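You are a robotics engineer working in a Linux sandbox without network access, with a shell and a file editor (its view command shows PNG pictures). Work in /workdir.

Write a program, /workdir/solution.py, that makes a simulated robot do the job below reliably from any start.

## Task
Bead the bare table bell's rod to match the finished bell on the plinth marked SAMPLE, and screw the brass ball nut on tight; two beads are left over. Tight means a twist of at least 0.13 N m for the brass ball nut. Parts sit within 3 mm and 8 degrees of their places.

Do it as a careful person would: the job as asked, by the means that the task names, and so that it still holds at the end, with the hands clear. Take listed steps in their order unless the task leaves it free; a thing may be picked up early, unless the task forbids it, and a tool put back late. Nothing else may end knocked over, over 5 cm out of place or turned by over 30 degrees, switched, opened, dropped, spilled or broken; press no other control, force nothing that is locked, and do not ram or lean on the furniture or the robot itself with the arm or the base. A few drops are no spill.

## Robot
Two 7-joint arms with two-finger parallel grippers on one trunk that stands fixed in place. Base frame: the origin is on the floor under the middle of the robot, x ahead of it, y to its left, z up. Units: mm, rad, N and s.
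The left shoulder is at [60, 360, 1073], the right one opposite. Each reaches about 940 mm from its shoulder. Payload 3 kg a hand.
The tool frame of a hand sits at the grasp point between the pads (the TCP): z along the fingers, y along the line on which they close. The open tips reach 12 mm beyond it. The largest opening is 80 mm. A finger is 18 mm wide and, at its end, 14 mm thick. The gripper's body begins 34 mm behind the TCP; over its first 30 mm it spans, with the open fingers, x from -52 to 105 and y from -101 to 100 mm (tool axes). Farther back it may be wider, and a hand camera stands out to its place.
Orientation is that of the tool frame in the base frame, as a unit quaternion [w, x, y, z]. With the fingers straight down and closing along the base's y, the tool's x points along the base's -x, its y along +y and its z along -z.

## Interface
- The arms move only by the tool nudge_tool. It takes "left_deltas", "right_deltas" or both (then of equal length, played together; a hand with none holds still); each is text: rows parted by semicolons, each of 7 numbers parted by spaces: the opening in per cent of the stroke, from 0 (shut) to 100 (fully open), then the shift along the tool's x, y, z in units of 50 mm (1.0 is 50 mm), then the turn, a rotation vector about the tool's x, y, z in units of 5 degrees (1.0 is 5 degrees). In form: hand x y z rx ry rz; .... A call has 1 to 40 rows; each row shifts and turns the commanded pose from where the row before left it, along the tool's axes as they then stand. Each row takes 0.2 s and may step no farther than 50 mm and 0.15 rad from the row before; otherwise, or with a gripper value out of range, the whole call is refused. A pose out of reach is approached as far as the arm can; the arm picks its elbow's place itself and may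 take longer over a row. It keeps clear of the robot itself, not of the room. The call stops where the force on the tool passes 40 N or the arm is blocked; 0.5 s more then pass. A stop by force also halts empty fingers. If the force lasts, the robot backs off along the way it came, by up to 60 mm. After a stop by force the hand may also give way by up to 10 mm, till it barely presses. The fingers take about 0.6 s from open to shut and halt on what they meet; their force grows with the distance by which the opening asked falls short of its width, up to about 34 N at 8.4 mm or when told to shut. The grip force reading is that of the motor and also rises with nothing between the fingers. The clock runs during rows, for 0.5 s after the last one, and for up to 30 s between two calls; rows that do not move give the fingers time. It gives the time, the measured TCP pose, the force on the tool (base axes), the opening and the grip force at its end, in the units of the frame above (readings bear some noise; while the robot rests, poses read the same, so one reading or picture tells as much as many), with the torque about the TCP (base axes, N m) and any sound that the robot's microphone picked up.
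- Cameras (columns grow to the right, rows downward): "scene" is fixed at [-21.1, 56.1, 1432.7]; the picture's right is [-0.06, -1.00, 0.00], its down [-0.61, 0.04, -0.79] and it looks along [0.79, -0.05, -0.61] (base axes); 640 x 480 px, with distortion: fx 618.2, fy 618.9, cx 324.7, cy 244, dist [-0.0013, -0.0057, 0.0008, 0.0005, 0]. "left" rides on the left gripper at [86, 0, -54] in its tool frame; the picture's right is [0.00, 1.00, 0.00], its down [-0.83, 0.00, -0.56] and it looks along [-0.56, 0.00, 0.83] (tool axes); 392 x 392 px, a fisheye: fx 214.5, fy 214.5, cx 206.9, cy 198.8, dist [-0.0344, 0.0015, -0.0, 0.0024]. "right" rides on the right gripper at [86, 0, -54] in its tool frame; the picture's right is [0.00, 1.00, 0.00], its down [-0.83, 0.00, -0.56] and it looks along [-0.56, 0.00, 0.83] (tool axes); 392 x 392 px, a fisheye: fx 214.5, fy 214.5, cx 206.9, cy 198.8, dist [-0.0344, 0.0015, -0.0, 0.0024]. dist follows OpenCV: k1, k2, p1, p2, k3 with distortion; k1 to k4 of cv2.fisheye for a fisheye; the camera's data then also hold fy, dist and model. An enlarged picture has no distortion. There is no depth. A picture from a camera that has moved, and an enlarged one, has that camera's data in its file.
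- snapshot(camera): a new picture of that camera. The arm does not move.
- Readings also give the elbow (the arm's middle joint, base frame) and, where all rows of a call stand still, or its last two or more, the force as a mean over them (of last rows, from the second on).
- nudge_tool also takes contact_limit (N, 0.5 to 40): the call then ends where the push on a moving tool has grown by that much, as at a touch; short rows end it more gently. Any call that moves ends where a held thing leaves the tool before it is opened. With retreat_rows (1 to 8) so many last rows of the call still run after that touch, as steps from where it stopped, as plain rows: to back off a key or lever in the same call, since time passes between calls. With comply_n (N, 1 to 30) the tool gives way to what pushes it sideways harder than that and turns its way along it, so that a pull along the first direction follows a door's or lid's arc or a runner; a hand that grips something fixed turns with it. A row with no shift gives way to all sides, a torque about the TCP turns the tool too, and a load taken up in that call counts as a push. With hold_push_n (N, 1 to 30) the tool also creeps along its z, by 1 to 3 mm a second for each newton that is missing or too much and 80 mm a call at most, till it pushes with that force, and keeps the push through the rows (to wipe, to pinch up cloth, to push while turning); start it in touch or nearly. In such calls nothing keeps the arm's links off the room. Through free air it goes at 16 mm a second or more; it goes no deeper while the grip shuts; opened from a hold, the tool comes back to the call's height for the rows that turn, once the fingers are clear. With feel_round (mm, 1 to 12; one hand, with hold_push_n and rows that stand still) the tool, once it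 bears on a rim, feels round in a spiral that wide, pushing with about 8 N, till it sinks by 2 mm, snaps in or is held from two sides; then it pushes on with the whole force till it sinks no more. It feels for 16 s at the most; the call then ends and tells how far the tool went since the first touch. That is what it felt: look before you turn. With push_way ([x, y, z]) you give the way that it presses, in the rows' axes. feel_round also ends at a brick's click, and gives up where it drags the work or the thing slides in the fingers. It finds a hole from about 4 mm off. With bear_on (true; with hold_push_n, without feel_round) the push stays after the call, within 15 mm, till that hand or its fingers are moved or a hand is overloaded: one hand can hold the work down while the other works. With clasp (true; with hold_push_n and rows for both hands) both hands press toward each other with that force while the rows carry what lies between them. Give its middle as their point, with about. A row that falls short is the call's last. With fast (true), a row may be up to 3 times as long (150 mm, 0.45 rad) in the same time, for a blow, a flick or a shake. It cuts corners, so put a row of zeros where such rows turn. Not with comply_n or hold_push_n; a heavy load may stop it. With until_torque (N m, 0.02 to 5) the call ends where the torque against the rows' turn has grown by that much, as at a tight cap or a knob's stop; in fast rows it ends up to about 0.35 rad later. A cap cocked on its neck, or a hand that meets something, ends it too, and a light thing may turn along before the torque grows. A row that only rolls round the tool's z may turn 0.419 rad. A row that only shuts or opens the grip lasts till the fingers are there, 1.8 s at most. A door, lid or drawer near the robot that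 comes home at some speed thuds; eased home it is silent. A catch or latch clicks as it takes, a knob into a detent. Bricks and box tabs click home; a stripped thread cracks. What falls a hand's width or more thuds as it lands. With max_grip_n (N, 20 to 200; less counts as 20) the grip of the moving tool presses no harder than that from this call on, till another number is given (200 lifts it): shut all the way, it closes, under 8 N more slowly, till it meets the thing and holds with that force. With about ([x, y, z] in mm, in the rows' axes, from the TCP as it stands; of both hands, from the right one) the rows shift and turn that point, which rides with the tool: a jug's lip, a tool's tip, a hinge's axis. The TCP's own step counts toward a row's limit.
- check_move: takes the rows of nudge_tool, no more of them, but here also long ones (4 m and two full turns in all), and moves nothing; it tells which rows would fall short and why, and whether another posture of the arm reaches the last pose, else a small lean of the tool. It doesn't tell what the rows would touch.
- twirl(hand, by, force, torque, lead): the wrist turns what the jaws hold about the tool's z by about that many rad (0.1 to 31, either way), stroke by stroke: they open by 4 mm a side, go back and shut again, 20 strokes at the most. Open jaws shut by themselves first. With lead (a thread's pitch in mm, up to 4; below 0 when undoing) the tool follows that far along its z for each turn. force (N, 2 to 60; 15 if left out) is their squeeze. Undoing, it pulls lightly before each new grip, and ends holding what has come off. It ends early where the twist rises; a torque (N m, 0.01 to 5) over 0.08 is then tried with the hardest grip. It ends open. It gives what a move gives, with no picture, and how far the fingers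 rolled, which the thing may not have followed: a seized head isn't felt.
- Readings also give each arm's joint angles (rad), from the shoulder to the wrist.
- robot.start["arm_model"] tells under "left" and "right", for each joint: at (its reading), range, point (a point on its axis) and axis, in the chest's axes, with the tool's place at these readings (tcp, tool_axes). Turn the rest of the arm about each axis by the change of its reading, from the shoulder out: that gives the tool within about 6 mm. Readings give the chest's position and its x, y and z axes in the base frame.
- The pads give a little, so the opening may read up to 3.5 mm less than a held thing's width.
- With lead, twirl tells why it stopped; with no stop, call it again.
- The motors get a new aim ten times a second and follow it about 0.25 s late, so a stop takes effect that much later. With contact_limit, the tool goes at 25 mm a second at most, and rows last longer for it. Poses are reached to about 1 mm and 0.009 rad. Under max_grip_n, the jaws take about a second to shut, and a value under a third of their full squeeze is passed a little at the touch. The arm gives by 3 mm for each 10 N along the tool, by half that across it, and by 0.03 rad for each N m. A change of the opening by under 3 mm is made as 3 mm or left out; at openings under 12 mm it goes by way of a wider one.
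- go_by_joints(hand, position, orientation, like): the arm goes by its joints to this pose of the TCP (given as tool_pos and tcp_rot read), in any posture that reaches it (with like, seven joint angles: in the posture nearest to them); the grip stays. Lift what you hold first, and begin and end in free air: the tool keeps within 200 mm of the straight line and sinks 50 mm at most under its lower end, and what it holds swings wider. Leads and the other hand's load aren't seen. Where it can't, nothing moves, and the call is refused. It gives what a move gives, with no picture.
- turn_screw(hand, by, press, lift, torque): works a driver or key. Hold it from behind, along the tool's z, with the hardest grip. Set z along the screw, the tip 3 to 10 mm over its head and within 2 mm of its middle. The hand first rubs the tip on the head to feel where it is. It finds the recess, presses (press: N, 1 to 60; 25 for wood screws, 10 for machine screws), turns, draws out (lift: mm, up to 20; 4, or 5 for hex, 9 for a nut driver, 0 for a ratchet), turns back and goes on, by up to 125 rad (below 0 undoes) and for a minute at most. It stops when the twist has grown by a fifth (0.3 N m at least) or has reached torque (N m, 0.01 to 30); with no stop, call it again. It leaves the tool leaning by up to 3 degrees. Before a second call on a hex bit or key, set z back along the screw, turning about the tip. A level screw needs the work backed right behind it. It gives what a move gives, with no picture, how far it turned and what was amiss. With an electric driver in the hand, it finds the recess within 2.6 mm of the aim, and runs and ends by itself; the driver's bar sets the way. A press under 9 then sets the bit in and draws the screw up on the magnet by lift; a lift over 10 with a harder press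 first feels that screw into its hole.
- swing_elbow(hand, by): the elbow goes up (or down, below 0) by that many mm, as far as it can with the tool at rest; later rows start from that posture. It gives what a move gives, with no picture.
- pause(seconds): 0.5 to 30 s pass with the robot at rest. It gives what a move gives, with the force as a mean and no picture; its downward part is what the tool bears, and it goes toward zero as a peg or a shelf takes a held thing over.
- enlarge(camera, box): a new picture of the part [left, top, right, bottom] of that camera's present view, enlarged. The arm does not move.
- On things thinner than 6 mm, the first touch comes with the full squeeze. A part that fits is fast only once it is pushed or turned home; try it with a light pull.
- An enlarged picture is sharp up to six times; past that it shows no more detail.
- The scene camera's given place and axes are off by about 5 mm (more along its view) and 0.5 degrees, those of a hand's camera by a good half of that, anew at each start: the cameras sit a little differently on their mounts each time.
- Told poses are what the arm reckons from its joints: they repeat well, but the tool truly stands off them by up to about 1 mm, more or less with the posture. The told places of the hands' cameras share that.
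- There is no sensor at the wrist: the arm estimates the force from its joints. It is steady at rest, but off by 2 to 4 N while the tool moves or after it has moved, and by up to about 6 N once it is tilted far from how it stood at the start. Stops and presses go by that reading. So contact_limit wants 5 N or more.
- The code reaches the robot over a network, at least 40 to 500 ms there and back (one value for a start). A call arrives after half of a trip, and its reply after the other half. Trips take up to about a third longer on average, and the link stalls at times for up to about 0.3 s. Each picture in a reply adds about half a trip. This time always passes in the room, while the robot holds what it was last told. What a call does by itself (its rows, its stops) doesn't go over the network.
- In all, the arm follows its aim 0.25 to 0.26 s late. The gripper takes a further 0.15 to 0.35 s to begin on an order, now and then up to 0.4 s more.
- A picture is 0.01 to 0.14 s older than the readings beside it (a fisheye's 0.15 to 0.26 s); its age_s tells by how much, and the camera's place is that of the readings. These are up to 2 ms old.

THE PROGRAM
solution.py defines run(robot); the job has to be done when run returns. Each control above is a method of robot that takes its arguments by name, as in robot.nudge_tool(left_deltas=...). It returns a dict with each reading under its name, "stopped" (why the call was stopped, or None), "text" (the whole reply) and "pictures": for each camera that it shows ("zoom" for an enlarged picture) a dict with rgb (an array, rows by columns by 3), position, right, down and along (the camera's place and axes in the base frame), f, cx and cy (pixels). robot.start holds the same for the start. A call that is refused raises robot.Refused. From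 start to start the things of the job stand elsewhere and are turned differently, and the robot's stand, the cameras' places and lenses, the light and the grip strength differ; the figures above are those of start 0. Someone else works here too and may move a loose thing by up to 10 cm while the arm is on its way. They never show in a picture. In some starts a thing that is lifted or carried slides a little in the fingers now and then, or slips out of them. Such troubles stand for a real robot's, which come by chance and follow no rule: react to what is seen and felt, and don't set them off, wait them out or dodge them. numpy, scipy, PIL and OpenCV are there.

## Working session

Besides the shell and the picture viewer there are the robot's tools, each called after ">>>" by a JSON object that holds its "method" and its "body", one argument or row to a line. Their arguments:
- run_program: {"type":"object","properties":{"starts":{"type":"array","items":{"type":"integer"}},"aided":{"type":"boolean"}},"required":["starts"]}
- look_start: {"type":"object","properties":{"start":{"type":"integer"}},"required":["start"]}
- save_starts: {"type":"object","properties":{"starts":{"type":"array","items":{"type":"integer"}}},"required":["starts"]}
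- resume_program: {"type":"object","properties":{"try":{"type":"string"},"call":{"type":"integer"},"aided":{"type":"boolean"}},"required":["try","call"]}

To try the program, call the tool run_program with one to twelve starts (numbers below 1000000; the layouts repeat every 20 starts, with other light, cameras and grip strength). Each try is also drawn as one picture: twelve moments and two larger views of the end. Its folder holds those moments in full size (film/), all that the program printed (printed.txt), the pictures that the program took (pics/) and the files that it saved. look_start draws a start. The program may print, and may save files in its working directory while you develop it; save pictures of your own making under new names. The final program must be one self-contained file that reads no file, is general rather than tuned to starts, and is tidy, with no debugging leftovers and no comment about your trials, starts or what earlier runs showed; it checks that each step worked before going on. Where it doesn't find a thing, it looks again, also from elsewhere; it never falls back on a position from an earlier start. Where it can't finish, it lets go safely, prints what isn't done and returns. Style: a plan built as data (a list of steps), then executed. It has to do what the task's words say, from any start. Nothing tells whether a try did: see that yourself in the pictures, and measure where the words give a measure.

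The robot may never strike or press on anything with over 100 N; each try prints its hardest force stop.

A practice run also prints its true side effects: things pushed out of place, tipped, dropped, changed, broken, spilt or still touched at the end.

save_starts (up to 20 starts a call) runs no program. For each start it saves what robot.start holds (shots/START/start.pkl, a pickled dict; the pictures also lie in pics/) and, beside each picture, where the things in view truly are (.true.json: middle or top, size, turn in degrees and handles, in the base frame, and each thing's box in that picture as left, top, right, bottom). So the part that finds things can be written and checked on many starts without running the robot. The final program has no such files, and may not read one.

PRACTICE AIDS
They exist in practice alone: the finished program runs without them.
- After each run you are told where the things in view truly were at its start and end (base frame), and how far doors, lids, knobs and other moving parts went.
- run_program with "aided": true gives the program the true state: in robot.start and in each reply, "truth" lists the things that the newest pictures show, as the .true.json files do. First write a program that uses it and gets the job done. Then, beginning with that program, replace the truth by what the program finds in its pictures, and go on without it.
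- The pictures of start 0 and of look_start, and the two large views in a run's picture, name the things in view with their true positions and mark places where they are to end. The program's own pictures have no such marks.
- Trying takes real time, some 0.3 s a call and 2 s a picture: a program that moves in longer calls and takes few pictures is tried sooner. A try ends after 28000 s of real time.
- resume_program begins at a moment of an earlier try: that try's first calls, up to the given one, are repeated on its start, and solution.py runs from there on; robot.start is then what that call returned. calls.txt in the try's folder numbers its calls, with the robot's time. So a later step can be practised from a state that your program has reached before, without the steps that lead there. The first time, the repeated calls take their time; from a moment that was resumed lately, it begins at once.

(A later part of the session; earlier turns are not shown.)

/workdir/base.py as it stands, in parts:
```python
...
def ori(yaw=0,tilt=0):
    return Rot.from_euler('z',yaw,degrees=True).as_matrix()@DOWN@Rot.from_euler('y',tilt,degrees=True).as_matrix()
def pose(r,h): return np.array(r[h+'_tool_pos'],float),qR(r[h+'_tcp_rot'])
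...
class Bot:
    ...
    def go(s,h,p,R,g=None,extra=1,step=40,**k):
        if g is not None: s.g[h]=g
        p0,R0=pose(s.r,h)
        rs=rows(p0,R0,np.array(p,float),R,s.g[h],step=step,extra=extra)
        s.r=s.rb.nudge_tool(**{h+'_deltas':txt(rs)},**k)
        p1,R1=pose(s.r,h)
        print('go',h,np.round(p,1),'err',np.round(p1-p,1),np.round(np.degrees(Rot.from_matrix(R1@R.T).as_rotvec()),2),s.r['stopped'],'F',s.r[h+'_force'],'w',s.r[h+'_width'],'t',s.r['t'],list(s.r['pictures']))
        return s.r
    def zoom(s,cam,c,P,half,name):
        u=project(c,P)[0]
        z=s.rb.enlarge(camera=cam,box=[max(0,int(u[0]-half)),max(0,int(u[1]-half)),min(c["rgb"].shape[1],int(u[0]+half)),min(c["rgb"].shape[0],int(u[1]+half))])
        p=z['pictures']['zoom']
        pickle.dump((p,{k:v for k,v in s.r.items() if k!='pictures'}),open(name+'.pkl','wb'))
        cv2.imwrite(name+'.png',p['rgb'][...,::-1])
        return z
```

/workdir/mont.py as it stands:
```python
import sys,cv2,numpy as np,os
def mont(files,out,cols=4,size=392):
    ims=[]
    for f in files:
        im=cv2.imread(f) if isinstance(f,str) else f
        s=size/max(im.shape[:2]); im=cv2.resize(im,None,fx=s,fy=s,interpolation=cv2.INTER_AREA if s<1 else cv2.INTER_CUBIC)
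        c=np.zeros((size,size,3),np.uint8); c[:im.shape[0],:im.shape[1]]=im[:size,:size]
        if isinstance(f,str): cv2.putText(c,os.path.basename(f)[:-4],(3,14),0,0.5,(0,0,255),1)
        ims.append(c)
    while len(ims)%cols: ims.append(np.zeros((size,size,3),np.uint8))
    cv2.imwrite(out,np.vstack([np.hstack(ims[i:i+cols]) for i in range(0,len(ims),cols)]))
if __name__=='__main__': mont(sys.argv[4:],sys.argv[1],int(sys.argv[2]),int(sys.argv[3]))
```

```bash
cd /workdir; head -28 runs/005_start1/printed.txt; python3 mont.py v/a.png 4 392 runs/005_start1/[rsl]_*.png
```

```text
go right [ 545. -209. 1000.] err [-0.3  0.4 -0.6] [-0.11  0.11 -0.11] None F [-1.4, 0.5, 0.5] w 79.9 t 1.4 []
100 0 0 0 0 0 0 {} [ 544.7 -208.5  999.4] [0.0, 0.001, 1.0, 0.0] [-0.8, 0.0, 0.5] [-0.03, -0.11, 0.1] 2.2
100 0 0 0 0 0 0 {} [ 544.7 -208.5  999.5] [0.0, 0.001, 1.0, 0.0] [-0.7, -0.1, 0.6] [-0.03, -0.1, 0.07] 3.0
100 0 0 0 0 0 0 {} [ 544.7 -208.5  999.5] [0.0, 0.001, 1.0, 0.0] [-0.7, -0.1, 0.5] [-0.02, -0.12, 0.09] 3.8
100 0.004 0 0 0 0 0 {} [ 544.7 -208.6  999.5] [0.0, 0.001, 1.0, 0.0] [-0.8, -0.1, 0.5] [-0.02, -0.11, 0.09] 4.7
100 0.004 0 0 0 0 0 {} [ 544.7 -208.5  999.5] [0.0, 0.001, 1.0, 0.0] [-0.7, 0.0, 0.5] [-0.01, -0.1, 0.09] 5.5
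100 0.004 0 0 0 0 0 {} [ 544.7 -208.6  999.5] [0.0, 0.001, 1.0, 0.0] [-0.8, 0.0, 0.5] [-0.02, -0.13, 0.09] 6.3
100 0.004 0 0 0 0 0 {} [ 544.7 -208.5  999.5] [0.0, 0.001, 1.0, 0.0] [-0.8, 0.0, 0.6] [-0.03, -0.14, 0.09] 7.1
100 0.004 0 0 0 0 0 {} [ 544.3 -208.6  999.5] [0.0, 0.001, 1.0, 0.0] [-0.4, 0.9, 0.8] [-0.2, -0.06, 0.1] 7.9
100 0.004 0 0 0 0 0 {} [ 544.4 -208.7  999.6] [0.0, 0.001, 1.0, 0.0] [-0.5, 0.9, 0.8] [-0.18, -0.1, 0.09] 8.8
100 0 0.01 0 0 0 0 {} [ 544.4 -208.7  999.6] [0.0, 0.001, 1.0, 0.0] [-0.5, 0.9, 0.9] [-0.19, -0.09, 0.09] 9.6
100 0 0.01 0 0 0 0 {} [ 543.3 -207.6  999.7] [0.0, 0.001, 1.0, 0.0] [0.1, 0.8, 1.0] [-0.14, 0.02, 0.1] 10.4
100 0 0.01 0 0 0 0 {} [ 543.4 -207.6  999.7] [0.0, 0.001, 1.0, 0.0] [0.2, 0.8, 0.9] [-0.14, 0.03, 0.09] 11.2
100 0 0.01 0 0 0 0 {} [ 543.7 -206.6  999.7] [0.0, 0.001, 1.0, 0.0] [0.2, -0.2, 1.2] [-0.05, 0.04, 0.09] 12.0
100 0 0.01 0 0 0 0 {} [ 543.7 -206.7  999.6] [0.0, 0.001, 1.0, 0.0] [0.3, 0.0, 1.2] [-0.05, 0.07, 0.09] 12.9
100 0 0.01 0 0 0 0 {} [ 543.9 -205.5  999.9] [0.0, 0.001, 1.0, 0.0] [0.0, -0.7, 0.7] [-0.01, 0.03, 0.08] 13.7
100 0 -0.01 0 0 0 0 {} [ 543.7 -206.6  999.6] [0.0, 0.001, 1.0, 0.0] [-1.0, 0.0, 0.0] [-0.1, -0.03, 0.05] 14.5
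100 0 -0.01 0 0 0 0 {} [ 543.7 -206.5  999.7] [0.0, 0.001, 1.0, 0.0] [-1.0, 0.0, 0.0] [-0.08, -0.03, 0.07] 15.3
100 0 -0.01 0 0 0 0 {} [ 543.6 -207.5  999.6] [0.0, 0.001, 1.0, 0.0] [0.8, 1.4, 1.0] [-0.27, 0.16, 0.03] 16.1
100 0 -0.01 0 0 0 0 {} [ 543.6 -207.5  999.7] [0.0, 0.001, 1.0, 0.0] [0.8, 1.3, 0.9] [-0.26, 0.15, 0.06] 17.0
100 0 0 0.1 0 0 0 {} [ 543.4 -207.4  994.8] [0.0, 0.001, 1.0, 0.0] [-0.8, 1.6, 1.3] [-0.31, -0.01, 0.04] 17.8
100 0 0 0.1 0 0 0 {} [ 543.6 -207.4  990.2] [0.001, 0.001, 1.0, 0.0] [-0.7, 1.0, -0.2] [-0.26, 0.0, 0.02] 18.6
100 0 0 0.1 0 0 0 {} [ 543.6 -207.3  985.1] [0.0, 0.001, 1.0, 0.0] [0.0, 1.2, 0.4] [-0.21, 0.05, -0.07] 19.4
100 0 0 0.1 0 0 0 {} [ 543.6 -207.4  979.7] [0.001, 0.001, 1.0, 0.0] [0.2, 2.0, 1.4] [-0.25, -0.02, -0.06] 20.2
100 0 0 -0.1 0 0 0 {'contact_limit': 6} [ 543.7 -207.3  984.7] [0.0, 0.001, 1.0, 0.0] [-0.2, 0.7, -0.2] [-0.12, -0.02, -0.1] 21.1
100 0 0 -0.1 0 0 0 {'contact_limit': 6} [ 543.7 -207.5  989.8] [0.001, 0.001, 1.0, 0.0] [-0.3, 1.9, 0.7] [-0.19, 0.01, -0.16] 21.9
100 0 0 -0.1 0 0 0 {'contact_limit': 6} [ 543.4 -207.4  994.8] [0.0, 0.001, 1.0, 0.0] [-0.6, 1.2, -1.8] [-0.12, -0.03, -0.16] 22.7
100 0 0 -0.1 0 0 0 {'contact_limit': 6} [ 543.6 -207.5 1000. ] [0.001, 0.001, 1.0, 0.0] [-0.4, 0.8, -0.5] [-0.14, -0.07, -0.13] 23.5
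```

View /workdir/v/a.png

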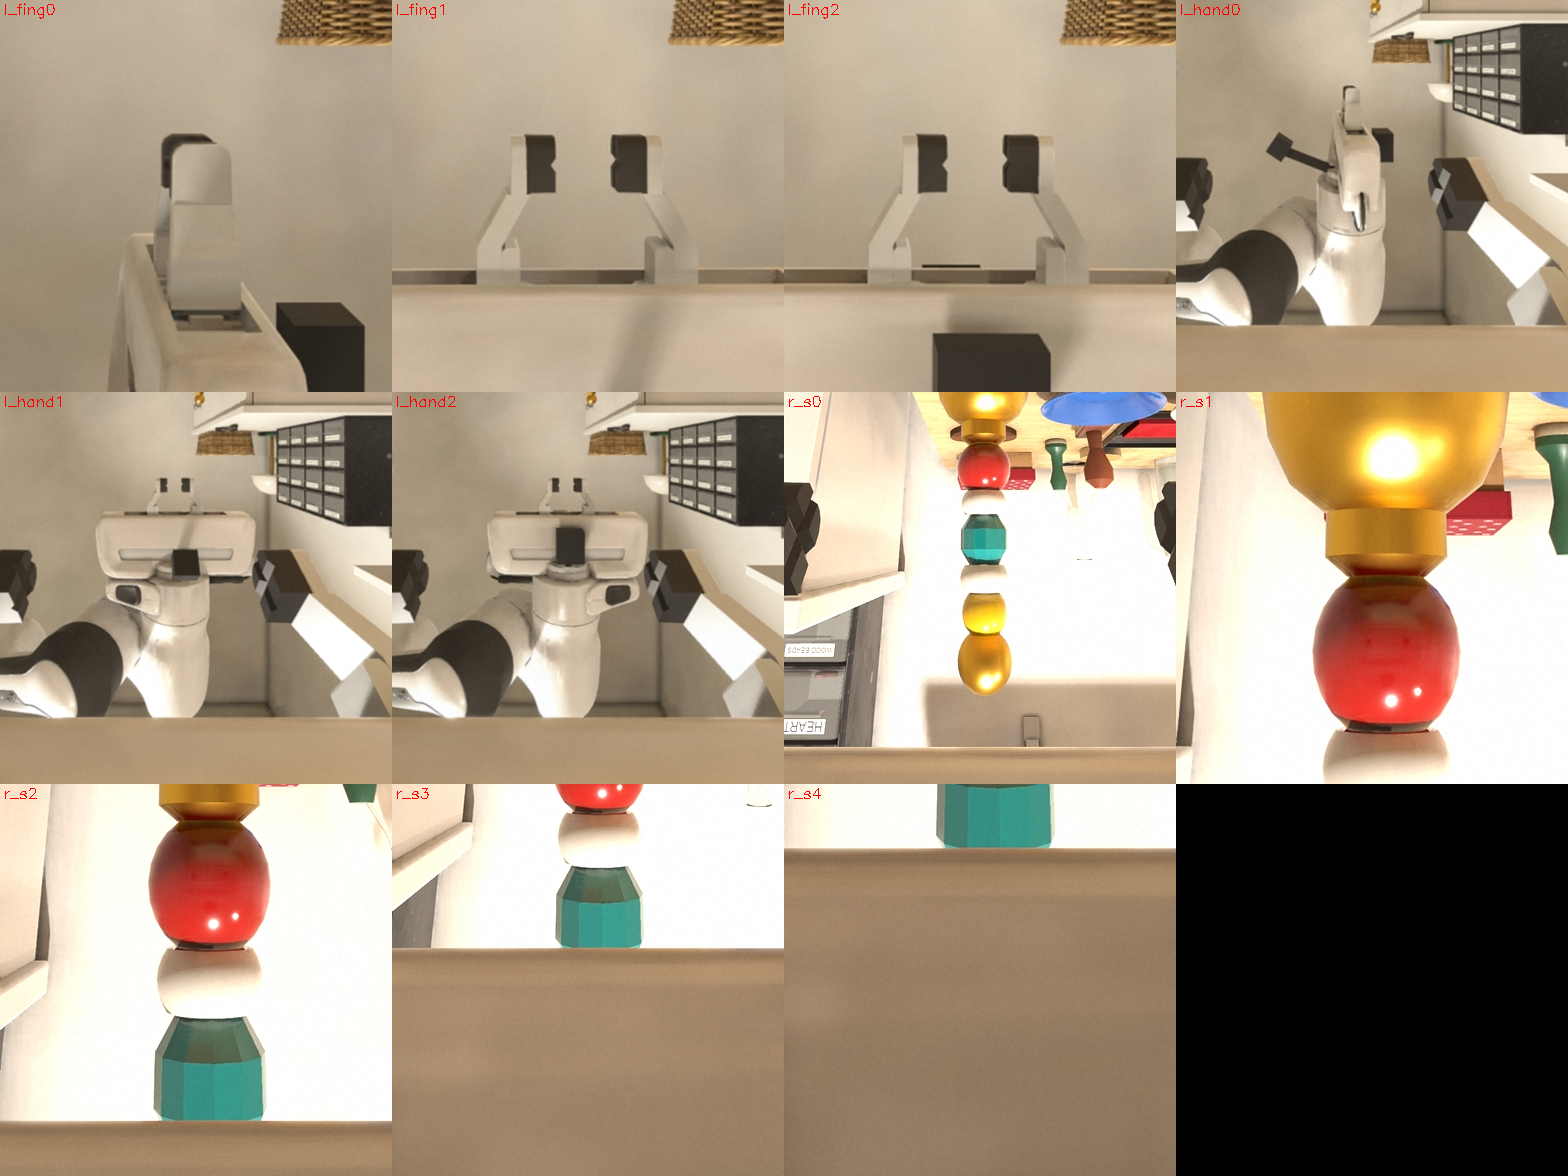

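```bash
cd /workdir; cat >> base.py <<'E'
def best_yaw(P,obst,pref=0):
    best=None
    for yaw in range(-80,181,10):
        R=ori(yaw,0); cl=1e9
        for O,rad in obst:
            q=R.T@np.array([O[0]-P[0],O[1]-P[1],0])
            for (x0,x1,y1) in [(-32,32,101),(-52,105,20)]:
                cl=min(cl,np.hypot(max(x0-q[0],q[0]-x1,0),max(abs(q[1])-y1,0))-rad)
        s=min(cl,20)-abs(yaw-pref)*0.02
        if best is None or s>best[0]: best=(s,yaw,cl)
    return best[1]
def fine(b,h,p,R,tol=0.3):
    for i in range(5):
        if np.linalg.norm((pose(b.r,h)[0]-p)[:2])<tol and abs(pose(b.r,h)[0][2]-p[2])<0.8: break
        b.go(h,p,R,extra=0)
def grip(b,h,g,**k):
    b.g[h]=g; b.r=b.rb.nudge_tool(**{h+'_deltas':'%f 0 0 0 0 0 0'%g},**k); print('grip',g,b.r[h+'_width'],b.r[h+'_finger_force'],b.r['t'],b.r['stopped'])
def snd(r): return [l for l in r['text'].split('\n') if not l.startswith(('left_','right_','chest','t:','right joints','left joints'))]
E
cat base.py > solution.py; cat >> solution.py <<'E'
def run(robot):
    b=Bot(robot)
    T=robot.start['truth']
    tr={t['name']:np.array(t['centre']) for t in T}
    S=tr['finished sample bell'];B=tr['bare table bell']
    wh=[t for t in T if t['name']=='white disc bead']
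    byn={t['name']:t for t in T}
    seq=[byn['brass collar'],byn['large red bead'],wh[0],byn['teal faceted bead'],wh[1],byn['small yellow bead'],byn['brass ball nut']]
    h='right'
    b.go('left',[450,450,1100],ori(0,0))
    for k,t in enumerate(seq):
        P=np.array(t['centre']);foot=t['foot_top_z'][0]
        yaw=best_yaw(P,[(B,25),(S,40)])
        R=ori(yaw,0)
        b.go(h,[*pose(b.r,h)[0][:2],975],pose(b.r,h)[1])
        b.go(h,[P[0],P[1],975],R,g=(t['size'][0]+12)/0.8)
        z=max(foot+13.5,P[2]+3)
        b.go(h,[P[0],P[1],z+20],R)
        b.go(h,[P[0],P[1],z],R,contact_limit=8)
        fine(b,h,np.array([P[0],P[1],z]),R)
        c=robot.snapshot(camera='right')['pictures']['right']
        b.zoom('right',c,P,45,'a%d'%k)
        grip(b,h,0)
        p0=pose(b.r,h)[0]; off=R.T@(P-p0); off[1]=0
        b.go(h,[P[0],P[1],975],R)
        R=ori(best_yaw(B,[(S,15)]),0)
        H=t['size'][2]
        tgt=np.array([B[0],B[1],911+H/2+18])-R@off
        b.go(h,[tgt[0],tgt[1],975],R)
        b.go(h,tgt,R); fine(b,h,tgt,R)
        c=robot.snapshot(camera='right')['pictures']['right']
        b.zoom('right',c,[B[0],B[1],911+H/2+10],45,'b%d'%k)
        b.go(h,tgt-[0,0,15],R); fine(b,h,tgt-[0,0,15],R)
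        if k==6: break
        zl=max(911-26,817+sum(s['size'][2] for s in seq[:k])+H/2-(R@off)[2]+1,817+sum(s['size'][2] for s in seq[:k])+13)
        b.go(h,[tgt[0],tgt[1],zl],R,contact_limit=6,step=5)
        print(snd(b.r))
        grip(b,h,(t['size'][0]+12)/0.8);print(snd(b.r))
        b.go(h,[tgt[0],tgt[1],975],R)
        s=robot.snapshot(camera='right');c=s['pictures']['right']
        print([(x['name'],x['centre'],x['tilt']) for x in s['truth'] if np.hypot(*(np.array(x['centre'])-B)[:2])<30])
        b.zoom('right',c,[B[0],B[1],860],50,'c%d'%k)
E
```

```text
(no output)
```

>>> {"method": "run_program", "body": {
  "starts": [6],
  "aided": true
}}

```text
start 6: the program ran to its end; ended at 195 s after 192 calls; force stops 3, the hardest at 75 N; side effects: none; picture: runs/006_start6/film.png
truly, at the start (base frame, mm): bare table bell middle [513.0, -175.0, 835.0], turned -169.0 degrees; brass collar middle [474.0, -97.0, 765.0], turned 70.0 degrees; large red bead middle [633.0, 150.0, 771.0], turned -148.0 degrees; white disc bead middle [493.0, 113.0, 765.0], turned 111.0 degrees; teal faceted bead middle [687.0, 12.0, 770.0], turned -98.0 degrees; white disc bead middle [564.0, -101.0, 765.0], turned -116.0 degrees; small yellow bead middle [473.0, -15.0, 767.0], turned -61.0 degrees; brass ball nut middle [655.0, -178.0, 770.0], turned -91.0 degrees; finished sample bell middle [562.0, -300.0, 868.0], turned -98.0 degrees; purple faceted bead middle [575.0, 49.0, 778.0], turned -90.0 degrees; sample plinth middle [562.0, -300.0, 773.0], turned -98.0 degrees; green bead board middle [575.0, -5.0, 764.0], turned -90.0 degrees; small blue bead middle [521.0, -59.0, 775.0], turned -90.0 degrees; trinket dish middle [755.0, -195.0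, 772.0], turned -90.0 degrees; kitchen scale tare button middle [744.0, 25.0, 779.0], slid to -0.0 (shut 0.0, open 2.0)
truly, at the end (base frame, mm): bare table bell middle [513.0, -175.0, 835.0], turned -169.0 degrees; brass collar middle [470.0, -103.0, 765.0], turned 76.0 degrees; large red bead middle [514.0, -175.0, 827.0], turned -147.0 degrees; white disc bead middle [513.0, -174.0, 843.0], turned 92.0 degrees; teal faceted bead middle [683.0, 75.0, 770.0], turned -95.0 degrees; white disc bead middle [563.0, -101.0, 765.0], turned -116.0 degrees; small yellow bead middle [513.0, -175.0, 855.0], turned -74.0 degrees; brass ball nut middle [655.0, -178.0, 770.0], turned -91.0 degrees; finished sample bell middle [562.0, -300.0, 868.0], turned -98.0 degrees; small blue bead middle [520.0, -59.0, 775.0], turned -89.0 degrees; sample plinth middle [562.0, -300.0, 773.0], turned -98.0 degrees; green bead board middle [572.0, -6.0, 764.0], turned -89.0 degrees; trinket dish middle [755.0, -195.0, 772.0], turned -90.0 degrees; purple faceted bead middle [572.0, 50.0, 778.0], turned -89.0 degrees; trinket dish middle [755.0, -75.0, 772.0], turned -90.0 degrees
truly, parts that move: kitchen scale tare button slides from 0 (shut) to 2 (open) mm: -0 at the start, -0 to -0 on the way, -0 at the end
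513.0, -174.0, 843.0], 0), ('small yellow bead', [513.0, -175.0, 855.0], 0)]
go right [ 512.6 -175.5  975. ] err [ 0.   0.  -0.6] [-0.11  0.01  0.  ] None F [1.2, 0.5, -0.8] w 30.7 t 167.1 []
go right [ 655. -178.  975.] err [-30.    2.9  -0.7] [-0.12  0.   36.  ] None F [1.4, -0.1, 0.0] w 33.8 t 172.1 []
go right [ 655.  -178.   793.5] err [-29.2   1.4 181. ] [ 0.    0.12 35.75] None F [0.9, 0.3, 0.1] w 33.8 t 172.9 []
go right [ 655.  -178.   773.5] err [-29.2   1.3 201.1] [ 0.    0.12 35.75] None F [0.9, 0.2, 0.1] w 33.8 t 173.7 []
go right [ 655.  -178.   773.5] err [-29.2   1.4 201.1] [ 0.    0.12 35.75] None F [0.9, 0.3, 0.1] w 33.8 t 174.5 []
go right [ 655.  -178.   773.5] err [-29.2   1.3 201.1] [ 0.    0.12 35.75] None F [0.9, 0.3, 0.1] w 33.8 t 175.4 []
go right [ 655.  -178.   773.5] err [-29.2   1.4 201.1] [ 0.    0.12 35.75] None F [0.9, 0.3, 0.1] w 33.8 t 176.2 []
go right [ 655.  -178.   773.5] err [-29.2   1.4 201. ] [ 0.    0.12 35.75] None F [1.1, 0.2, 0.1] w 33.8 t 177.0 []
go right [ 655.  -178.   773.5] err [-29.2   1.3 201.1] [ 0.    0.12 35.75] None F [1.0, 0.2, 0.2] w 33.8 t 177.8 []
grip 0 0.0 25.8 179.7 None
go right [ 655. -178.  975.] err [-29.3   1.4  -0.4] [ 0.    0.12 35.75] None F [1.0, 0.3, 0.1] w 0.0 t 180.5 []
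go right [ 541.8 -180.1  975. ] err [-0.5 -0.3 -0.7] [ 0.08 -0.35  0.36] None F [0.0, -0.2, 0.4] w 0.0 t 185.1 []
go right [ 541.8 -180.1 1143.6] err [ 0.6 -0.6  0.6] [ 0.01  0.11 -0.33] None F [0.1, 0.4, -1.0] w 0.0 t 186.9 []
go right [ 541.8 -180.1 1143.6] err [0.7 0.4 0.2] [-0.1   0.12  0.24] None F [0.6, 0.4, -0.2] w 0.0 t 187.8 []
go right [ 541.8 -180.1 1143.6] err [-0.4  0.1 -0.8] [0.01 0.11 0.24] None F [0.0, 0.0, 0.0] w 0.0 t 188.6 []
go right [ 541.8 -180.1 1143.6] err [-0.3  0.1  0.3] [-0.1   0.12 -0.33] None F [0.5, 0.1, -0.2] w 0.0 t 189.5 []
go right [ 541.8 -180.1 1128.6] err [-0.2 -0.4 -0.4] [ 0.1  -0.12  0.02] None F [0.7, 0.8, 1.2] w 0.0 t 190.9 []
go right [ 541.8 -180.1 1128.6] err [0.3 0.1 0.2] [ 0.1  -0.12  0.02] None F [0.7, 0.5, 0.6] w 0.0 t 191.7 []
go right [ 541.8 -180.1 1128.6] err [0.2 0.4 0.2] [ 0.09 -0.24  0.02] None F [0.8, 0.8, 0.5] w 0.0 t 192.5 []
go right [ 541.8 -180.1 1128.6] err [-0.5  0.1  0.2] [-0.08  0.35  0.02] None F [1.1, 0.8, 0.3] w 0.0 t 193.4 []
go right [ 541.8 -180.1 1128.6] err [0.3 0.4 0.3] [ 0.1  -0.12  0.02] None F [0.9, 0.9, -0.2] w 0.0 t 194.2 []
go right [ 541.8 -180.1 1128.6] err [-0.2 -0.3 -0.3] [ 0.09 -0.24  0.02] None F [0.6, 0.1, -0.8] w 0.0 t 195.1 []
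```

```bash
cd /workdir; grep -v "None F" runs/006_start6/printed.txt | cut -c1-330; python3 mont.py v/a.png 6 260 runs/006_start6/[abc][0-5].png
```

```text
go right [474.  -97.  773.5] err [ 0.  -1.   6.4] [ 0.19 -0.17 -0.02] stopped in row 2 (right hand): the force on the tool changed by as much as was asked; the commanded pose now lies on the row's line, as far along as the tool got F [0.2, -0.3, 1.0] w 33.5 t 9.1 []
go right [474.  -97.  773.5] err [2.1 1.1 6.1] [ 0.82 -0.93  0.09] stopped in row 1 (right hand): the force on the tool passed its limit at 47 N (the readings are from after the stop); the commanded pose is now the measured one F [0.0, 1.6, 2.0] w 33.5 t 11.8 []
grip 0 9.9 3.0 15.1 stopped in row 1 (right hand): the force on the tool passed its limit at 75 N (the readings are from after the stop); the commanded pose is now the measured one
go right [ 514.7 -175.3  885. ] err [-0.  -0.1 37.5] [-0.07  0.47  0.02] stopped in row 5 (right hand): the force on the tool changed by as much as was asked; the commanded pose now lies on the row's line, as far along as the tool got F [0.5, 0.9, 0.1] w 0.0 t 26.7 []
['stops so far: 2, the hardest at 75 N', "stopped in row 5 (right hand): the force on the tool changed by as much as was asked; the commanded pose now lies on the row's line, as far along as the tool got"]
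grip 42.5 34.1 0.1 27.9 None
['stops so far: 2, the hardest at 75 N']
[('bare table bell', [513.0, -175.0, 835.0], 0)]
grip 0 24.2 33.0 38.1 None
['stops so far: 2, the hardest at 75 N']
grip 47.5 37.8 0.2 54.3 None
['stops so far: 2, the hardest at 75 N']
[('bare table bell', [513.0, -174.0, 835.0], 0), ('large red bead', [513.0, -175.0, 827.0], 0)]
grip 0 19.2 33.0 65.2 None
go right [ 512.9 -175.   885. ] err [-0.2  0.3 20.3] [ 0.11 -0.01  0.02] stopped in row 6 (right hand): the force on the tool changed by as much as was asked; the commanded pose now lies on the row's line, as far along as the tool got F [0.0, 0.1, -0.3] w 19.2 t 82.4 []
['stops so far: 2, the hardest at 75 N', "stopped in row 6 (right hand): the force on the tool changed by as much as was asked; the commanded pose now lies on the row's line, as far along as the tool got"]
grip 41.25 33.2 0.1 83.5 None
['stops so far: 2, the hardest at 75 N']
[('bare table bell', [513.0, -175.0, 835.0], 0), ('large red bead', [513.0, -175.0, 827.0], 0), ('white disc bead', [513.0, -174.0, 843.0], 0)]
grip 0 0.0 24.1 97.7 None
go right [ 512.9 -175.   885. ] err [ 0.7  0.1 37.8] [ 0.09 -0.24 -0.33] stopped in row 3 (right hand): the force on the tool changed by as much as was asked; the commanded pose now lies on the row's line, as far along as the tool got F [1.0, 0.3, 0.9] w 0.0 t 105.7 []
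['stops so far: 2, the hardest at 75 N', "stopped in row 3 (right hand): the force on the tool changed by as much as was asked; the commanded pose now lies on the row's line, as far along as the tool got"]
grip 41.25 32.9 0.1 107.0 None
['stops so far: 2, the hardest at 75 N']
[('bare table bell', [513.0, -175.0, 835.0], 0), ('large red bead', [513.0, -175.0, 827.0], 0), ('white disc bead', [513.0, -174.0, 843.0], 0)]
go right [ 564.  -101.   773.5] err [0.  0.  6.5] [-0.21 -0.15  0.04] stopped in row 1 (right hand): the force on the tool changed by as much as was asked; the commanded pose now lies on the row's line, as far along as the tool got F [0.8, -1.0, 1.5] w 32.9 t 114.5 []
go right [ 564.  -101.   773.5] err [1.9 1.3 6.2] [0.79 0.14 0.15] stopped in row 1 (right hand): the force on the tool passed its limit at 45 N (the readings are from after the stop); the commanded pose is now the measured one F [0.7, 0.8, 4.2] w 33.2 t 117.4 []
grip 0 17.7 33.0 120.7 None
go right [ 564. -101.  975.] err [  -2.6   -2.  -141.8] [-0.58  0.01  0.04] stopped in row 2 (right hand): the held thing left the tool; the commanded pose is now the measured one F [0.0, -0.5, 0.0] w 0.0 t 121.7 []
go right [ 515.  -175.4  899.9] err [ 0.8  0.5 22.9] [-0.24 -0.09  0.24] stopped in row 4 (right hand): the force on the tool changed by as much as was asked; the commanded pose now lies on the row's line, as far along as the tool got F [0.1, 1.0, 1.0] w 0.0 t 133.3 []
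['stops so far: 3, the hardest at 75 N', "stopped in row 4 (right hand): the force on the tool changed by as much as was asked; the commanded pose now lies on the row's line, as far along as the tool got"]
grip 41.25 32.9 0.0 134.5 None
['stops so far: 3, the hardest at 75 N']
[('bare table bell', [513.0, -175.0, 835.0], 0), ('large red bead', [513.0, -175.0, 827.0], 0), ('white disc bead', [513.0, -174.0, 843.0], 0)]
grip 0 17.1 32.7 146.6 None
['stops so far: 3, the hardest at 75 N']
grip 38.75 30.7 0.2 164.4 None
['stops so far: 3, the hardest at 75 N']
[('bare table bell', [513.0, -175.0, 835.0], 0), ('large red bead', [514.0, -175.0, 827.0], 0), ('white disc bead', [513.0, -174.0, 843.0], 0), ('small yellow bead', [513.0, -175.0, 855.0], 0)]
grip 0 0.0 25.8 179.7 None
```

View /workdir/v/a.png

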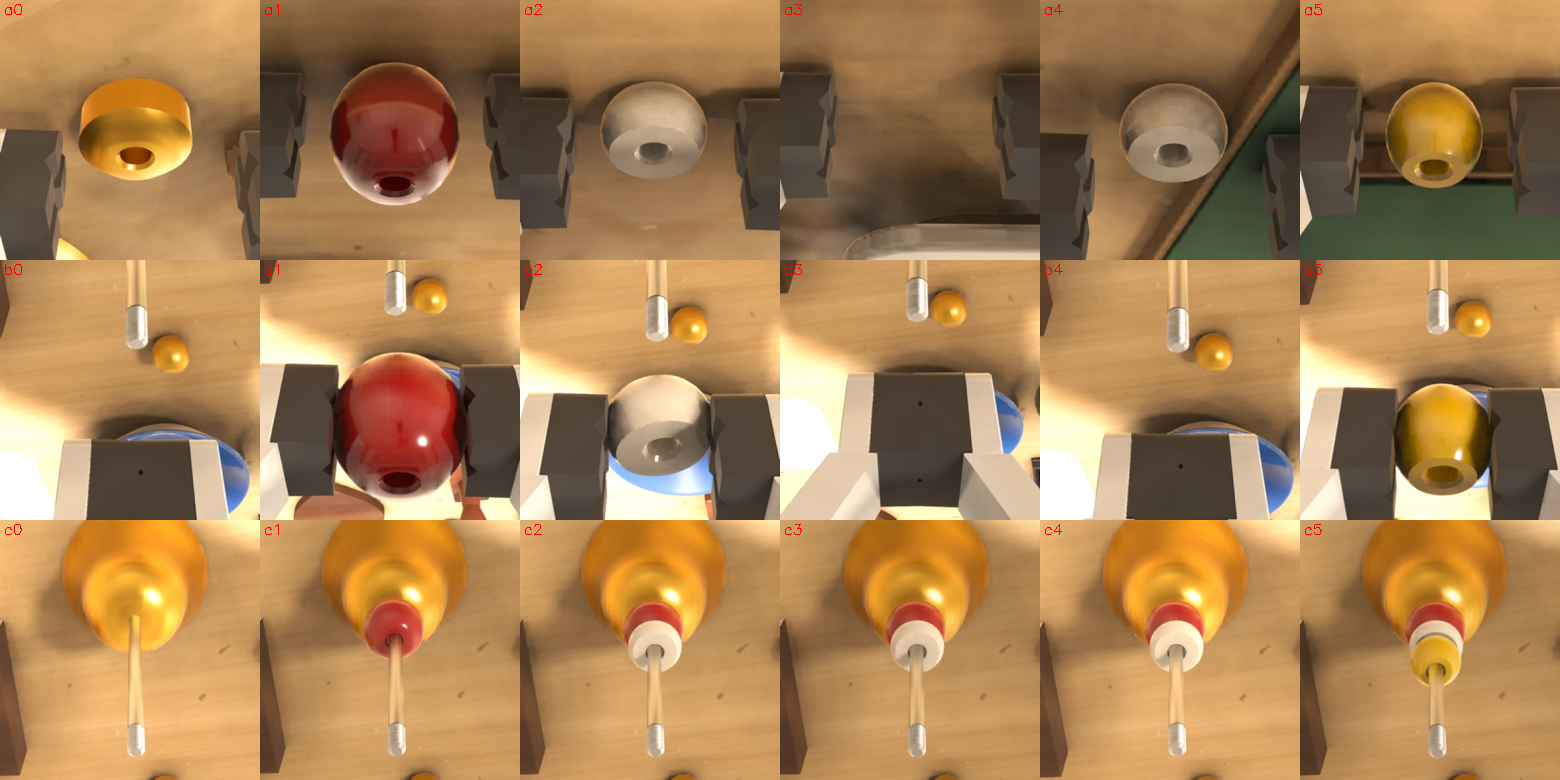

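```bash
cd /workdir; python3 - <<'E'
s=open('base.py').read()
i=s.index('def best_yaw'); j=s.index('def fine')
s=s[:i]+'''def best_yaw(P,obst,pref=0,board=None,rad=11):
    best=None
    for yaw in range(-80,101,10):
        R=ori(yaw,0); cl=1e9
        for O,r in obst:
            q=R.T@np.array([O[0]-P[0],O[1]-P[1],0])
            for (x0,x1,y1) in [(-32,32,101),(-52,105,20)]:
                cl=min(cl,np.hypot(max(x0-q[0],q[0]-x1,0),max(abs(q[1])-y1,0))-r)
        if board is not None:
            for x in (-9,9):
                for y in (rad,rad+20,-rad,-rad-20):
                    q=P+R@[x,y,0]-board
                    cl=min(cl,4*(max(abs(q[0]),abs(q[1]))-82.5))
        s=min(cl,20)-abs(yaw-pref)*0.02
        if best is None or s>best[0]: best=(s,yaw,cl)
    return best[1]
'''+s[j:]
s=s.replace("        print('go',h,","        if s.r['stopped'] or k: print('go',h,")
open('base.py','w').write(s)
E
cat base.py > solution.py; cat >> solution.py <<'E'
def run(robot):
    b=Bot(robot)
    T=robot.start['truth']
    tr={t['name']:np.array(t['centre']) for t in T}
    S=tr['finished sample bell'];B=tr['bare table bell']
    wh=[t for t in T if t['name']=='white disc bead']
    byn={t['name']:t for t in T}
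    seq=[byn['brass collar'],byn['large red bead'],wh[0],byn['teal faceted bead'],wh[1],byn['small yellow bead'],byn['brass ball nut']]
    h='right'
    b.go('left',[450,450,1100],ori(0,0))
    for k,t in enumerate(seq):
        P=np.array(t['centre'])
        b.go(h,[*pose(b.r,h)[0][:2],975],pose(b.r,h)[1])
        b.go(h,[P[0],P[1],975],ori(0,0),g=(t['size'][0]+10)/0.8)
        t=min([x for x in robot.snapshot(camera='right')['truth'] if x['name']==t['name']],key=lambda x:np.linalg.norm(x['centre']-P))
        P=np.array(t['centre']);foot=t['foot_top_z'][0]
        yaw=best_yaw(P,[(B,20),(S,25)],board=tr['green bead board'] if foot<765 else None)
        R=ori(yaw,0)
        b.go(h,[P[0],P[1],975],R)
        z=max(foot+13.5,P[2]+3)
        b.go(h,[P[0],P[1],z+20],R)
        b.go(h,[P[0],P[1],z],R,contact_limit=8)
        if not b.r['stopped']: fine(b,h,np.array([P[0],P[1],z]),R)
        c=robot.snapshot(camera='right')['pictures']['right']
        b.zoom('right',c,P,45,'a%d'%k)
        grip(b,h,0)
        p0=pose(b.r,h)[0]; off=R.T@(P-p0); off[1]=0
        b.go(h,[P[0],P[1],975],R)
        R=ori(best_yaw(B,[(S,15)]),0)
        H=t['size'][2]
        tgt=np.array([B[0],B[1],911+H/2+18])-R@off
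        b.go(h,[tgt[0],tgt[1],975],R)
        b.go(h,tgt,R); fine(b,h,tgt,R)
        c=robot.snapshot(camera='right')['pictures']['right']
        b.zoom('right',c,[B[0],B[1],911+H/2+10],45,'b%d'%k)
        b.go(h,tgt-[0,0,15],R); fine(b,h,tgt-[0,0,15],R)
        if k==6: break
        zl=max(911-26,816+sum(s['size'][2] for s in seq[:k])+H/2-(R@off)[2]+1,817+sum(s['size'][2] for s in seq[:k])+13)
        b.go(h,[tgt[0],tgt[1],zl],R,contact_limit=6,step=5)
        grip(b,h,(t['size'][0]+12)/0.8)
        b.go(h,[tgt[0],tgt[1],975],R)
        s=robot.snapshot(camera='right');c=s['pictures']['right']
        print([(x['name'],x['centre'],x['tilt']) for x in s['truth'] if np.hypot(*(np.array(x['centre'])-B)[:2])<30])
    print(robot.check_move(right_deltas='0 0 0 0 0 0 30; 0 -8 0 0 0 0 0'))
    print(robot.check_move(right_deltas='0 0 0 0 0 0 3'))
E
```

```text
(no output)
```

>>> {"method": "run_program", "body": {
  "starts": [6],
  "aided": true
}}

```text
start 6: the program ran to its end; ended at 197 s after 184 calls; force stops 0; side effects: none; picture: runs/007_start6/film.png
truly, at the start (base frame, mm): bare table bell middle [513.0, -175.0, 835.0], turned -169.0 degrees; brass collar middle [474.0, -97.0, 765.0], turned 70.0 degrees; large red bead middle [633.0, 150.0, 771.0], turned -148.0 degrees; white disc bead middle [493.0, 113.0, 765.0], turned 111.0 degrees; teal faceted bead middle [687.0, 12.0, 770.0], turned -98.0 degrees; white disc bead middle [564.0, -101.0, 765.0], turned -116.0 degrees; small yellow bead middle [473.0, -15.0, 767.0], turned -61.0 degrees; brass ball nut middle [655.0, -178.0, 770.0], turned -91.0 degrees; finished sample bell middle [562.0, -300.0, 868.0], turned -98.0 degrees; purple faceted bead middle [575.0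, 49.0, 778.0], turned -90.0 degrees; sample plinth middle [562.0, -300.0, 773.0], turned -98.0 degrees; green bead board middle [575.0, -5.0, 764.0], turned -90.0 degrees; small blue bead middle [521.0, -59.0, 775.0], turned -90.0 degrees; trinket dish middle [755.0, -195.0, 772.0], turned -90.0 degrees; kitchen scale tare button middle [744.0, 25.0, 779.0], slid to -0.0 (shut 0.0, open 2.0)
truly, at the end (base frame, mm): bare table bell middle [513.0, -174.0, 835.0], turned -169.0 degrees; brass collar middle [513.0, -175.0, 821.0], turned -20.0 degrees; large red bead middle [695.0, 116.0, 771.0], turned -145.0 degrees; white disc bead middle [513.0, -174.0, 831.0], turned 130.0 degrees; teal faceted bead middle [513.0, -174.0, 846.0], turned -98.0 degrees; white disc bead middle [513.0, -174.0, 861.0], turned 140.0 degrees; small yellow bead middle [513.0, -174.0, 873.0], turned -76.0 degrees; brass ball nut middle [655.0, -177.0, 770.0], turned -87.0 degrees; finished sample bell middle [562.0, -300.0, 868.0], turned -98.0 degrees; small blue bead middle [521.0, -59.0, 775.0], turned -90.0 degrees; sample plinth middle [562.0, -300.0, 773.0], turned -98.0 degrees; green bead board middle [575.0, -5.0, 764.0], turned -90.0 degrees; purple faceted bead middle [575.0, 49.0, 778.0], turned -90.0 degrees; trinket dish middle [755.0, -195.0, 772.0], turned -90.0 degrees; trinket dish middle [755.0, -75.0, 772.0], turned -90.0 degrees; kitchen scale tare button middle [744.0, 25.0, 779.0], slid to -0.0 (shut 0.0, open 2.0)
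truly, parts that move: kitchen scale tare button slides from 0 (shut) to 2 (open) mm: -0 at the start, -0 to -0 on the way, -0 at the end
ures': {}}
{'stopped': None, 'text': 'every row is in reach', 'every row is in reach': '', 'truth': [{'name': 'bare table bell', 'centre': [513.0, -174.0, 835.0], 'size': [76.0, 76.0, 151.0], 'yaw': -169.0, 'tilt': 0, 'foot_top_z': [760.0, 911.0]}, {'name': 'brass collar', 'centre': [513.0, -175.0, 821.0], 'size': [22.0, 22.0, 10.0], 'yaw': -20.0, 'tilt': 0, 'foot_top_z': [816.0, 826.0]}, {'name': 'large red bead', 'centre': [695.0, 116.0, 771.0], 'size': [26.0, 26.0, 22.0], 'yaw': -145.0, 'tilt': 0, 'foot_top_z': [760.0, 782.0]}, {'name': 'white disc bead', 'centre': [513.0, -174.0, 831.0], 'size': [21.0, 21.0, 10.0], 'yaw': 130.0, 'tilt': 0, 'foot_top_z': [826.0, 836.0]}, {'name': 'teal faceted bead', 'centre': [513.0, -174.0, 846.0], 'size': [21.0, 21.0, 20.0], 'yaw': -98.0, 'tilt': 0, 'foot_top_z': [836.0, 856.0]}, {'name': 'white disc bead', 'centre': [513.0, -174.0, 861.0], 'size': [21.0, 21.0, 10.0], 'yaw': 140.0, 'tilt': 0, 'foot_top_z': [856.0, 866.0]}, {'name': 'small yellow bead', 'centre': [513.0, -174.0, 873.0], 'size': [19.0, 19.0, 15.0], 'yaw': -76.0, 'tilt': 0, 'foot_top_z': [866.0, 881.0]}, {'name': 'brass ball nut', 'centre': [655.0, -177.0, 770.0], 'size': [22.0, 22.0, 20.0], 'yaw': -87.0, 'tilt': 0, 'foot_top_z': [760.0, 780.0]}, {'name': 'finished sample bell', 'centre': [562.0, -300.0, 868.0], 'size': [76.0, 76.0, 164.0], 'yaw': -98.0, 'tilt': 0, 'foot_top_z': [786.0, 950.0]}, {'name': 'small blue bead', 'centre': [521.0, -59.0, 775.0], 'size': [19.0, 19.0, 15.0], 'yaw': -90.0, 'tilt': 0, 'foot_top_z': [768.0, 783.0]}, {'name': 'sample plinth', 'centre': [562.0, -300.0, 773.0], 'size': [90.0, 90.0, 26.0], 'yaw':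 -98.0, 'tilt': 0, 'foot_top_z': [760.0, 786.0]}, {'name': 'green bead board', 'centre': [575.0, -5.0, 764.0], 'size': [165.0, 165.0, 8.0], 'yaw': -90.0, 'tilt': 0, 'foot_top_z': [760.0, 768.0]}, {'name': 'purple faceted bead', 'centre': [575.0, 49.0, 778.0], 'size': [21.0, 21.0, 20.0], 'yaw': -90.0, 'tilt': 0, 'foot_top_z': [768.0, 788.0]}, {'name': 'trinket dish', 'centre': [755.0, -195.0, 772.0], 'size': [110.0, 110.0, 24.0], 'yaw': -90.0, 'tilt': 0, 'foot_top_z': [760.0, 784.0]}, {'name': 'trinket dish', 'centre': [755.0, -75.0, 772.0], 'size': [110.0, 110.0, 24.0], 'yaw': -90.0, 'tilt': 0, 'foot_top_z': [760.0, 784.0]}, {'name': 'kitchen scale tare button', 'centre': [744.0, 25.0, 779.0], 'handles': [[744.0, 25.0, 781.0]], 'moves': 'slides', 'axis': [0.0, 0.0, -1.0], 'now': -0.0, 'shut_open': [0.0, 2.0]}], 'pictures': {}}
```

```bash
cd /workdir; cut -c1-250 runs/007_start6/printed.txt | grep -v "^\[(" ; python3 mont.py v/a.png 7 220 runs/007_start6/[ab][0-6].png
```

```text
go right [474.  -97.  773.5] err [-0.3  0.2  0.2] [-0.24  0.1   0.1 ] None F [0.9, -0.5, -1.1] w 31.6 t 12.5 []
grip 0 20.5 32.9 18.4 None
go right [ 513.1 -175.   885. ] err [ 0.5 -0.7 -0.8] [ 0.11 -0.01 -0.21] None F [-0.8, 0.5, -0.3] w 20.5 t 29.8 []
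grip 42.5 34.4 0.0 31.0 None
go right [633. 150. 774.] err [-0.4 -0.2 -0.2] [ 0.11 -0.23  0.23] None F [0.0, 0.3, 0.6] w 34.4 t 41.2 []
grip 0 0.0 23.3 43.7 None
go right [ 513. -175.  885.] err [ 0.6  0.4 37.7] [ 0.33 -0.14  0.36] stopped in row 3 (right hand): the force on the tool changed by as much as was asked; the commanded pose now lies on the row's line, as far along as the tool got F [0.5, -0.5, 0.3]
grip 47.5 38.1 0.0 54.3 None
go right [493.  113.  773.5] err [-0.1 -0.1  0.1] [0.12 0.44 0.09] None F [-0.5, -0.8, 1.3] w 31.0 t 64.6 []
grip 0 19.2 32.9 66.3 None
go right [ 513. -175.  885.] err [-0.  -0.2 -0.8] [-0.13 -0.22  0.13] None F [0.2, 0.0, 0.3] w 19.2 t 80.0 []
grip 41.25 33.2 0.0 81.3 None
go right [687.   12.  773.5] err [-0.6 -0.4  0.1] [0.   0.23 0.23] None F [0.5, 0.6, 0.8] w 30.1 t 91.0 []
grip 0 20.1 33.2 93.4 None
go right [ 513.1 -175.   885. ] err [-0.1 -0.3 -0.3] [ 0.12  0.1  -0.21] None F [0.4, 0.8, 0.2] w 20.1 t 107.1 []
grip 41.25 32.9 0.0 108.3 None
go right [ 564.  -101.   773.5] err [-0.5  0.   0.4] [-0.08 -0.08  0.16] None F [1.4, -0.7, 1.2] w 30.1 t 119.5 []
grip 0 19.5 33.0 125.1 None
go right [ 512.8 -175.   892. ] err [-0.3  0.4  0.6] [-0.11  0.01 -0.33] None F [1.3, 0.5, 0.4] w 19.5 t 143.8 []
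grip 41.25 32.5 0.1 145.1 None
go right [473.  -15.  773.5] err [ 0.1  0.2 -0.2] [ 0.   -0.34  0.23] None F [0.6, -1.3, 0.7] w 28.5 t 154.2 []
grip 0 16.7 33.7 155.8 None
go right [ 513.1 -175.   903. ] err [-0.2 -0.3  0.3] [ 0.12  0.1  -0.21] None F [0.2, -1.0, 0.2] w 16.7 t 170.9 []
grip 38.75 30.7 0.0 172.2 None
go right [ 655.  -178.   773.5] err [ 0.4 -0.2  0.1] [0.34 0.06 0.15] None F [-0.4, 0.1, 0.5] w 30.7 t 181.4 []
grip 0 20.5 33.5 187.1 None
go right [ 655. -178.  975.] err [  0.5   0.2 -97.8] [-0.13  0.09  0.04] stopped in row 4 (right hand): the held thing left the tool; the commanded pose is now the measured one F [0.2, -0.5, -0.6] w 0.0 t 188.5 []
{'stopped': None, 'text': 'right hand would fall short: row 1, 2 (row 1: joint 2, 7 at its end (1 is at the shoulder); short by 1.0 mm and 0.227 rad; no clear posture reaches the last pose from here)', 'right hand would fall short': 'row 1, 2 (row 1:
{'stopped': None, 'text': 'every row is in reach', 'every row is in reach': '', 'truth': [{'name': 'bare table bell', 'centre': [513.0, -174.0, 835.0], 'size': [76.0, 76.0, 151.0], 'yaw': -169.0, 'tilt': 0, 'foot_top_z': [760.0, 911.0]}, {'name': 'br
```

View /workdir/v/a.png

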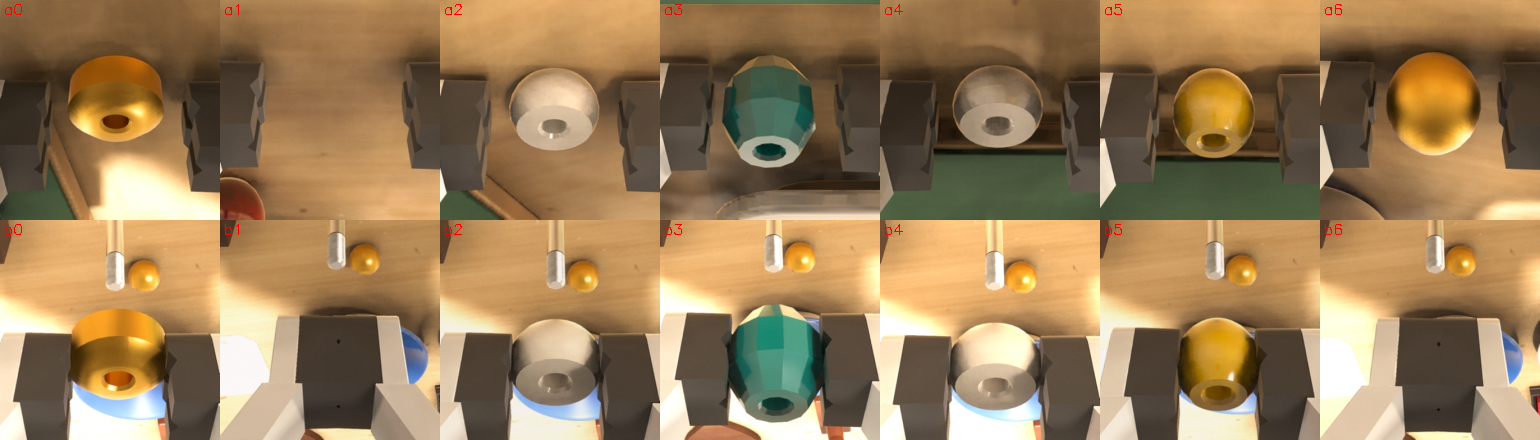

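```bash
cd /workdir; cat base.py > solution.py; cat >> solution.py <<'E'
def run(robot):
    b=Bot(robot); b.r=robot.pause(seconds=0.5)
    T=robot.snapshot(camera='scene')['truth']
    tr={t['name']:np.array(t['centre']) for t in T}
    S=np.array([562,-300,868.]);B=np.array([513,-174.6,835])
    h='right'
    for k,n in enumerate(['large red bead','brass ball nut']):
      for attempt in range(4):
        P=tr[n]
        b.go(h,[*pose(b.r,h)[0][:2],975],pose(b.r,h)[1],g=45)
        b.go(h,[P[0],P[1],975],ori(0,0))
        t=[x for x in robot.snapshot(camera='right')['truth'] if x['name']==n][0]
        P=np.array(t['centre']);foot=t['foot_top_z'][0]
        yaw=best_yaw(P,[(B,20),(S,25)])
        R=ori(yaw,0)
        b.go(h,[P[0],P[1],975],R)
        z=max(foot+13.5,P[2]+3)
        b.go(h,[P[0],P[1],z+20],R)
        b.go(h,[P[0],P[1],z],R,contact_limit=8)
        if not b.r['stopped']: fine(b,h,np.array([P[0],P[1],z]),R)
        grip(b,h,0)
        p0=pose(b.r,h)[0]; off=R.T@(P-p0); off[1]=0
        b.go(h,[P[0],P[1],975],R)
        if b.r['right_width']<10: continue
        R=ori(best_yaw(B,[(S,15)]),0)
        H=t['size'][2]
        tgt=np.array([B[0],B[1],911+H/2+18])-R@off
        b.go(h,[tgt[0],tgt[1],975],R)
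        b.go(h,tgt,R); fine(b,h,tgt,R)
        c=robot.snapshot(camera='right')['pictures']['right']
        b.zoom('right',c,[B[0],B[1],911+H/2+10],45,'b%d'%k)
        b.go(h,tgt-[0,0,15],R); fine(b,h,tgt-[0,0,15],R)
        if k==1: break
        b.go(h,[tgt[0],tgt[1],898],R,contact_limit=6,step=5)
        grip(b,h,(t['size'][0]+12)/0.8)
        b.go(h,[tgt[0],tgt[1],975],R)
        break
    print(b.r['text'])
E
```

```text
(no output)
```

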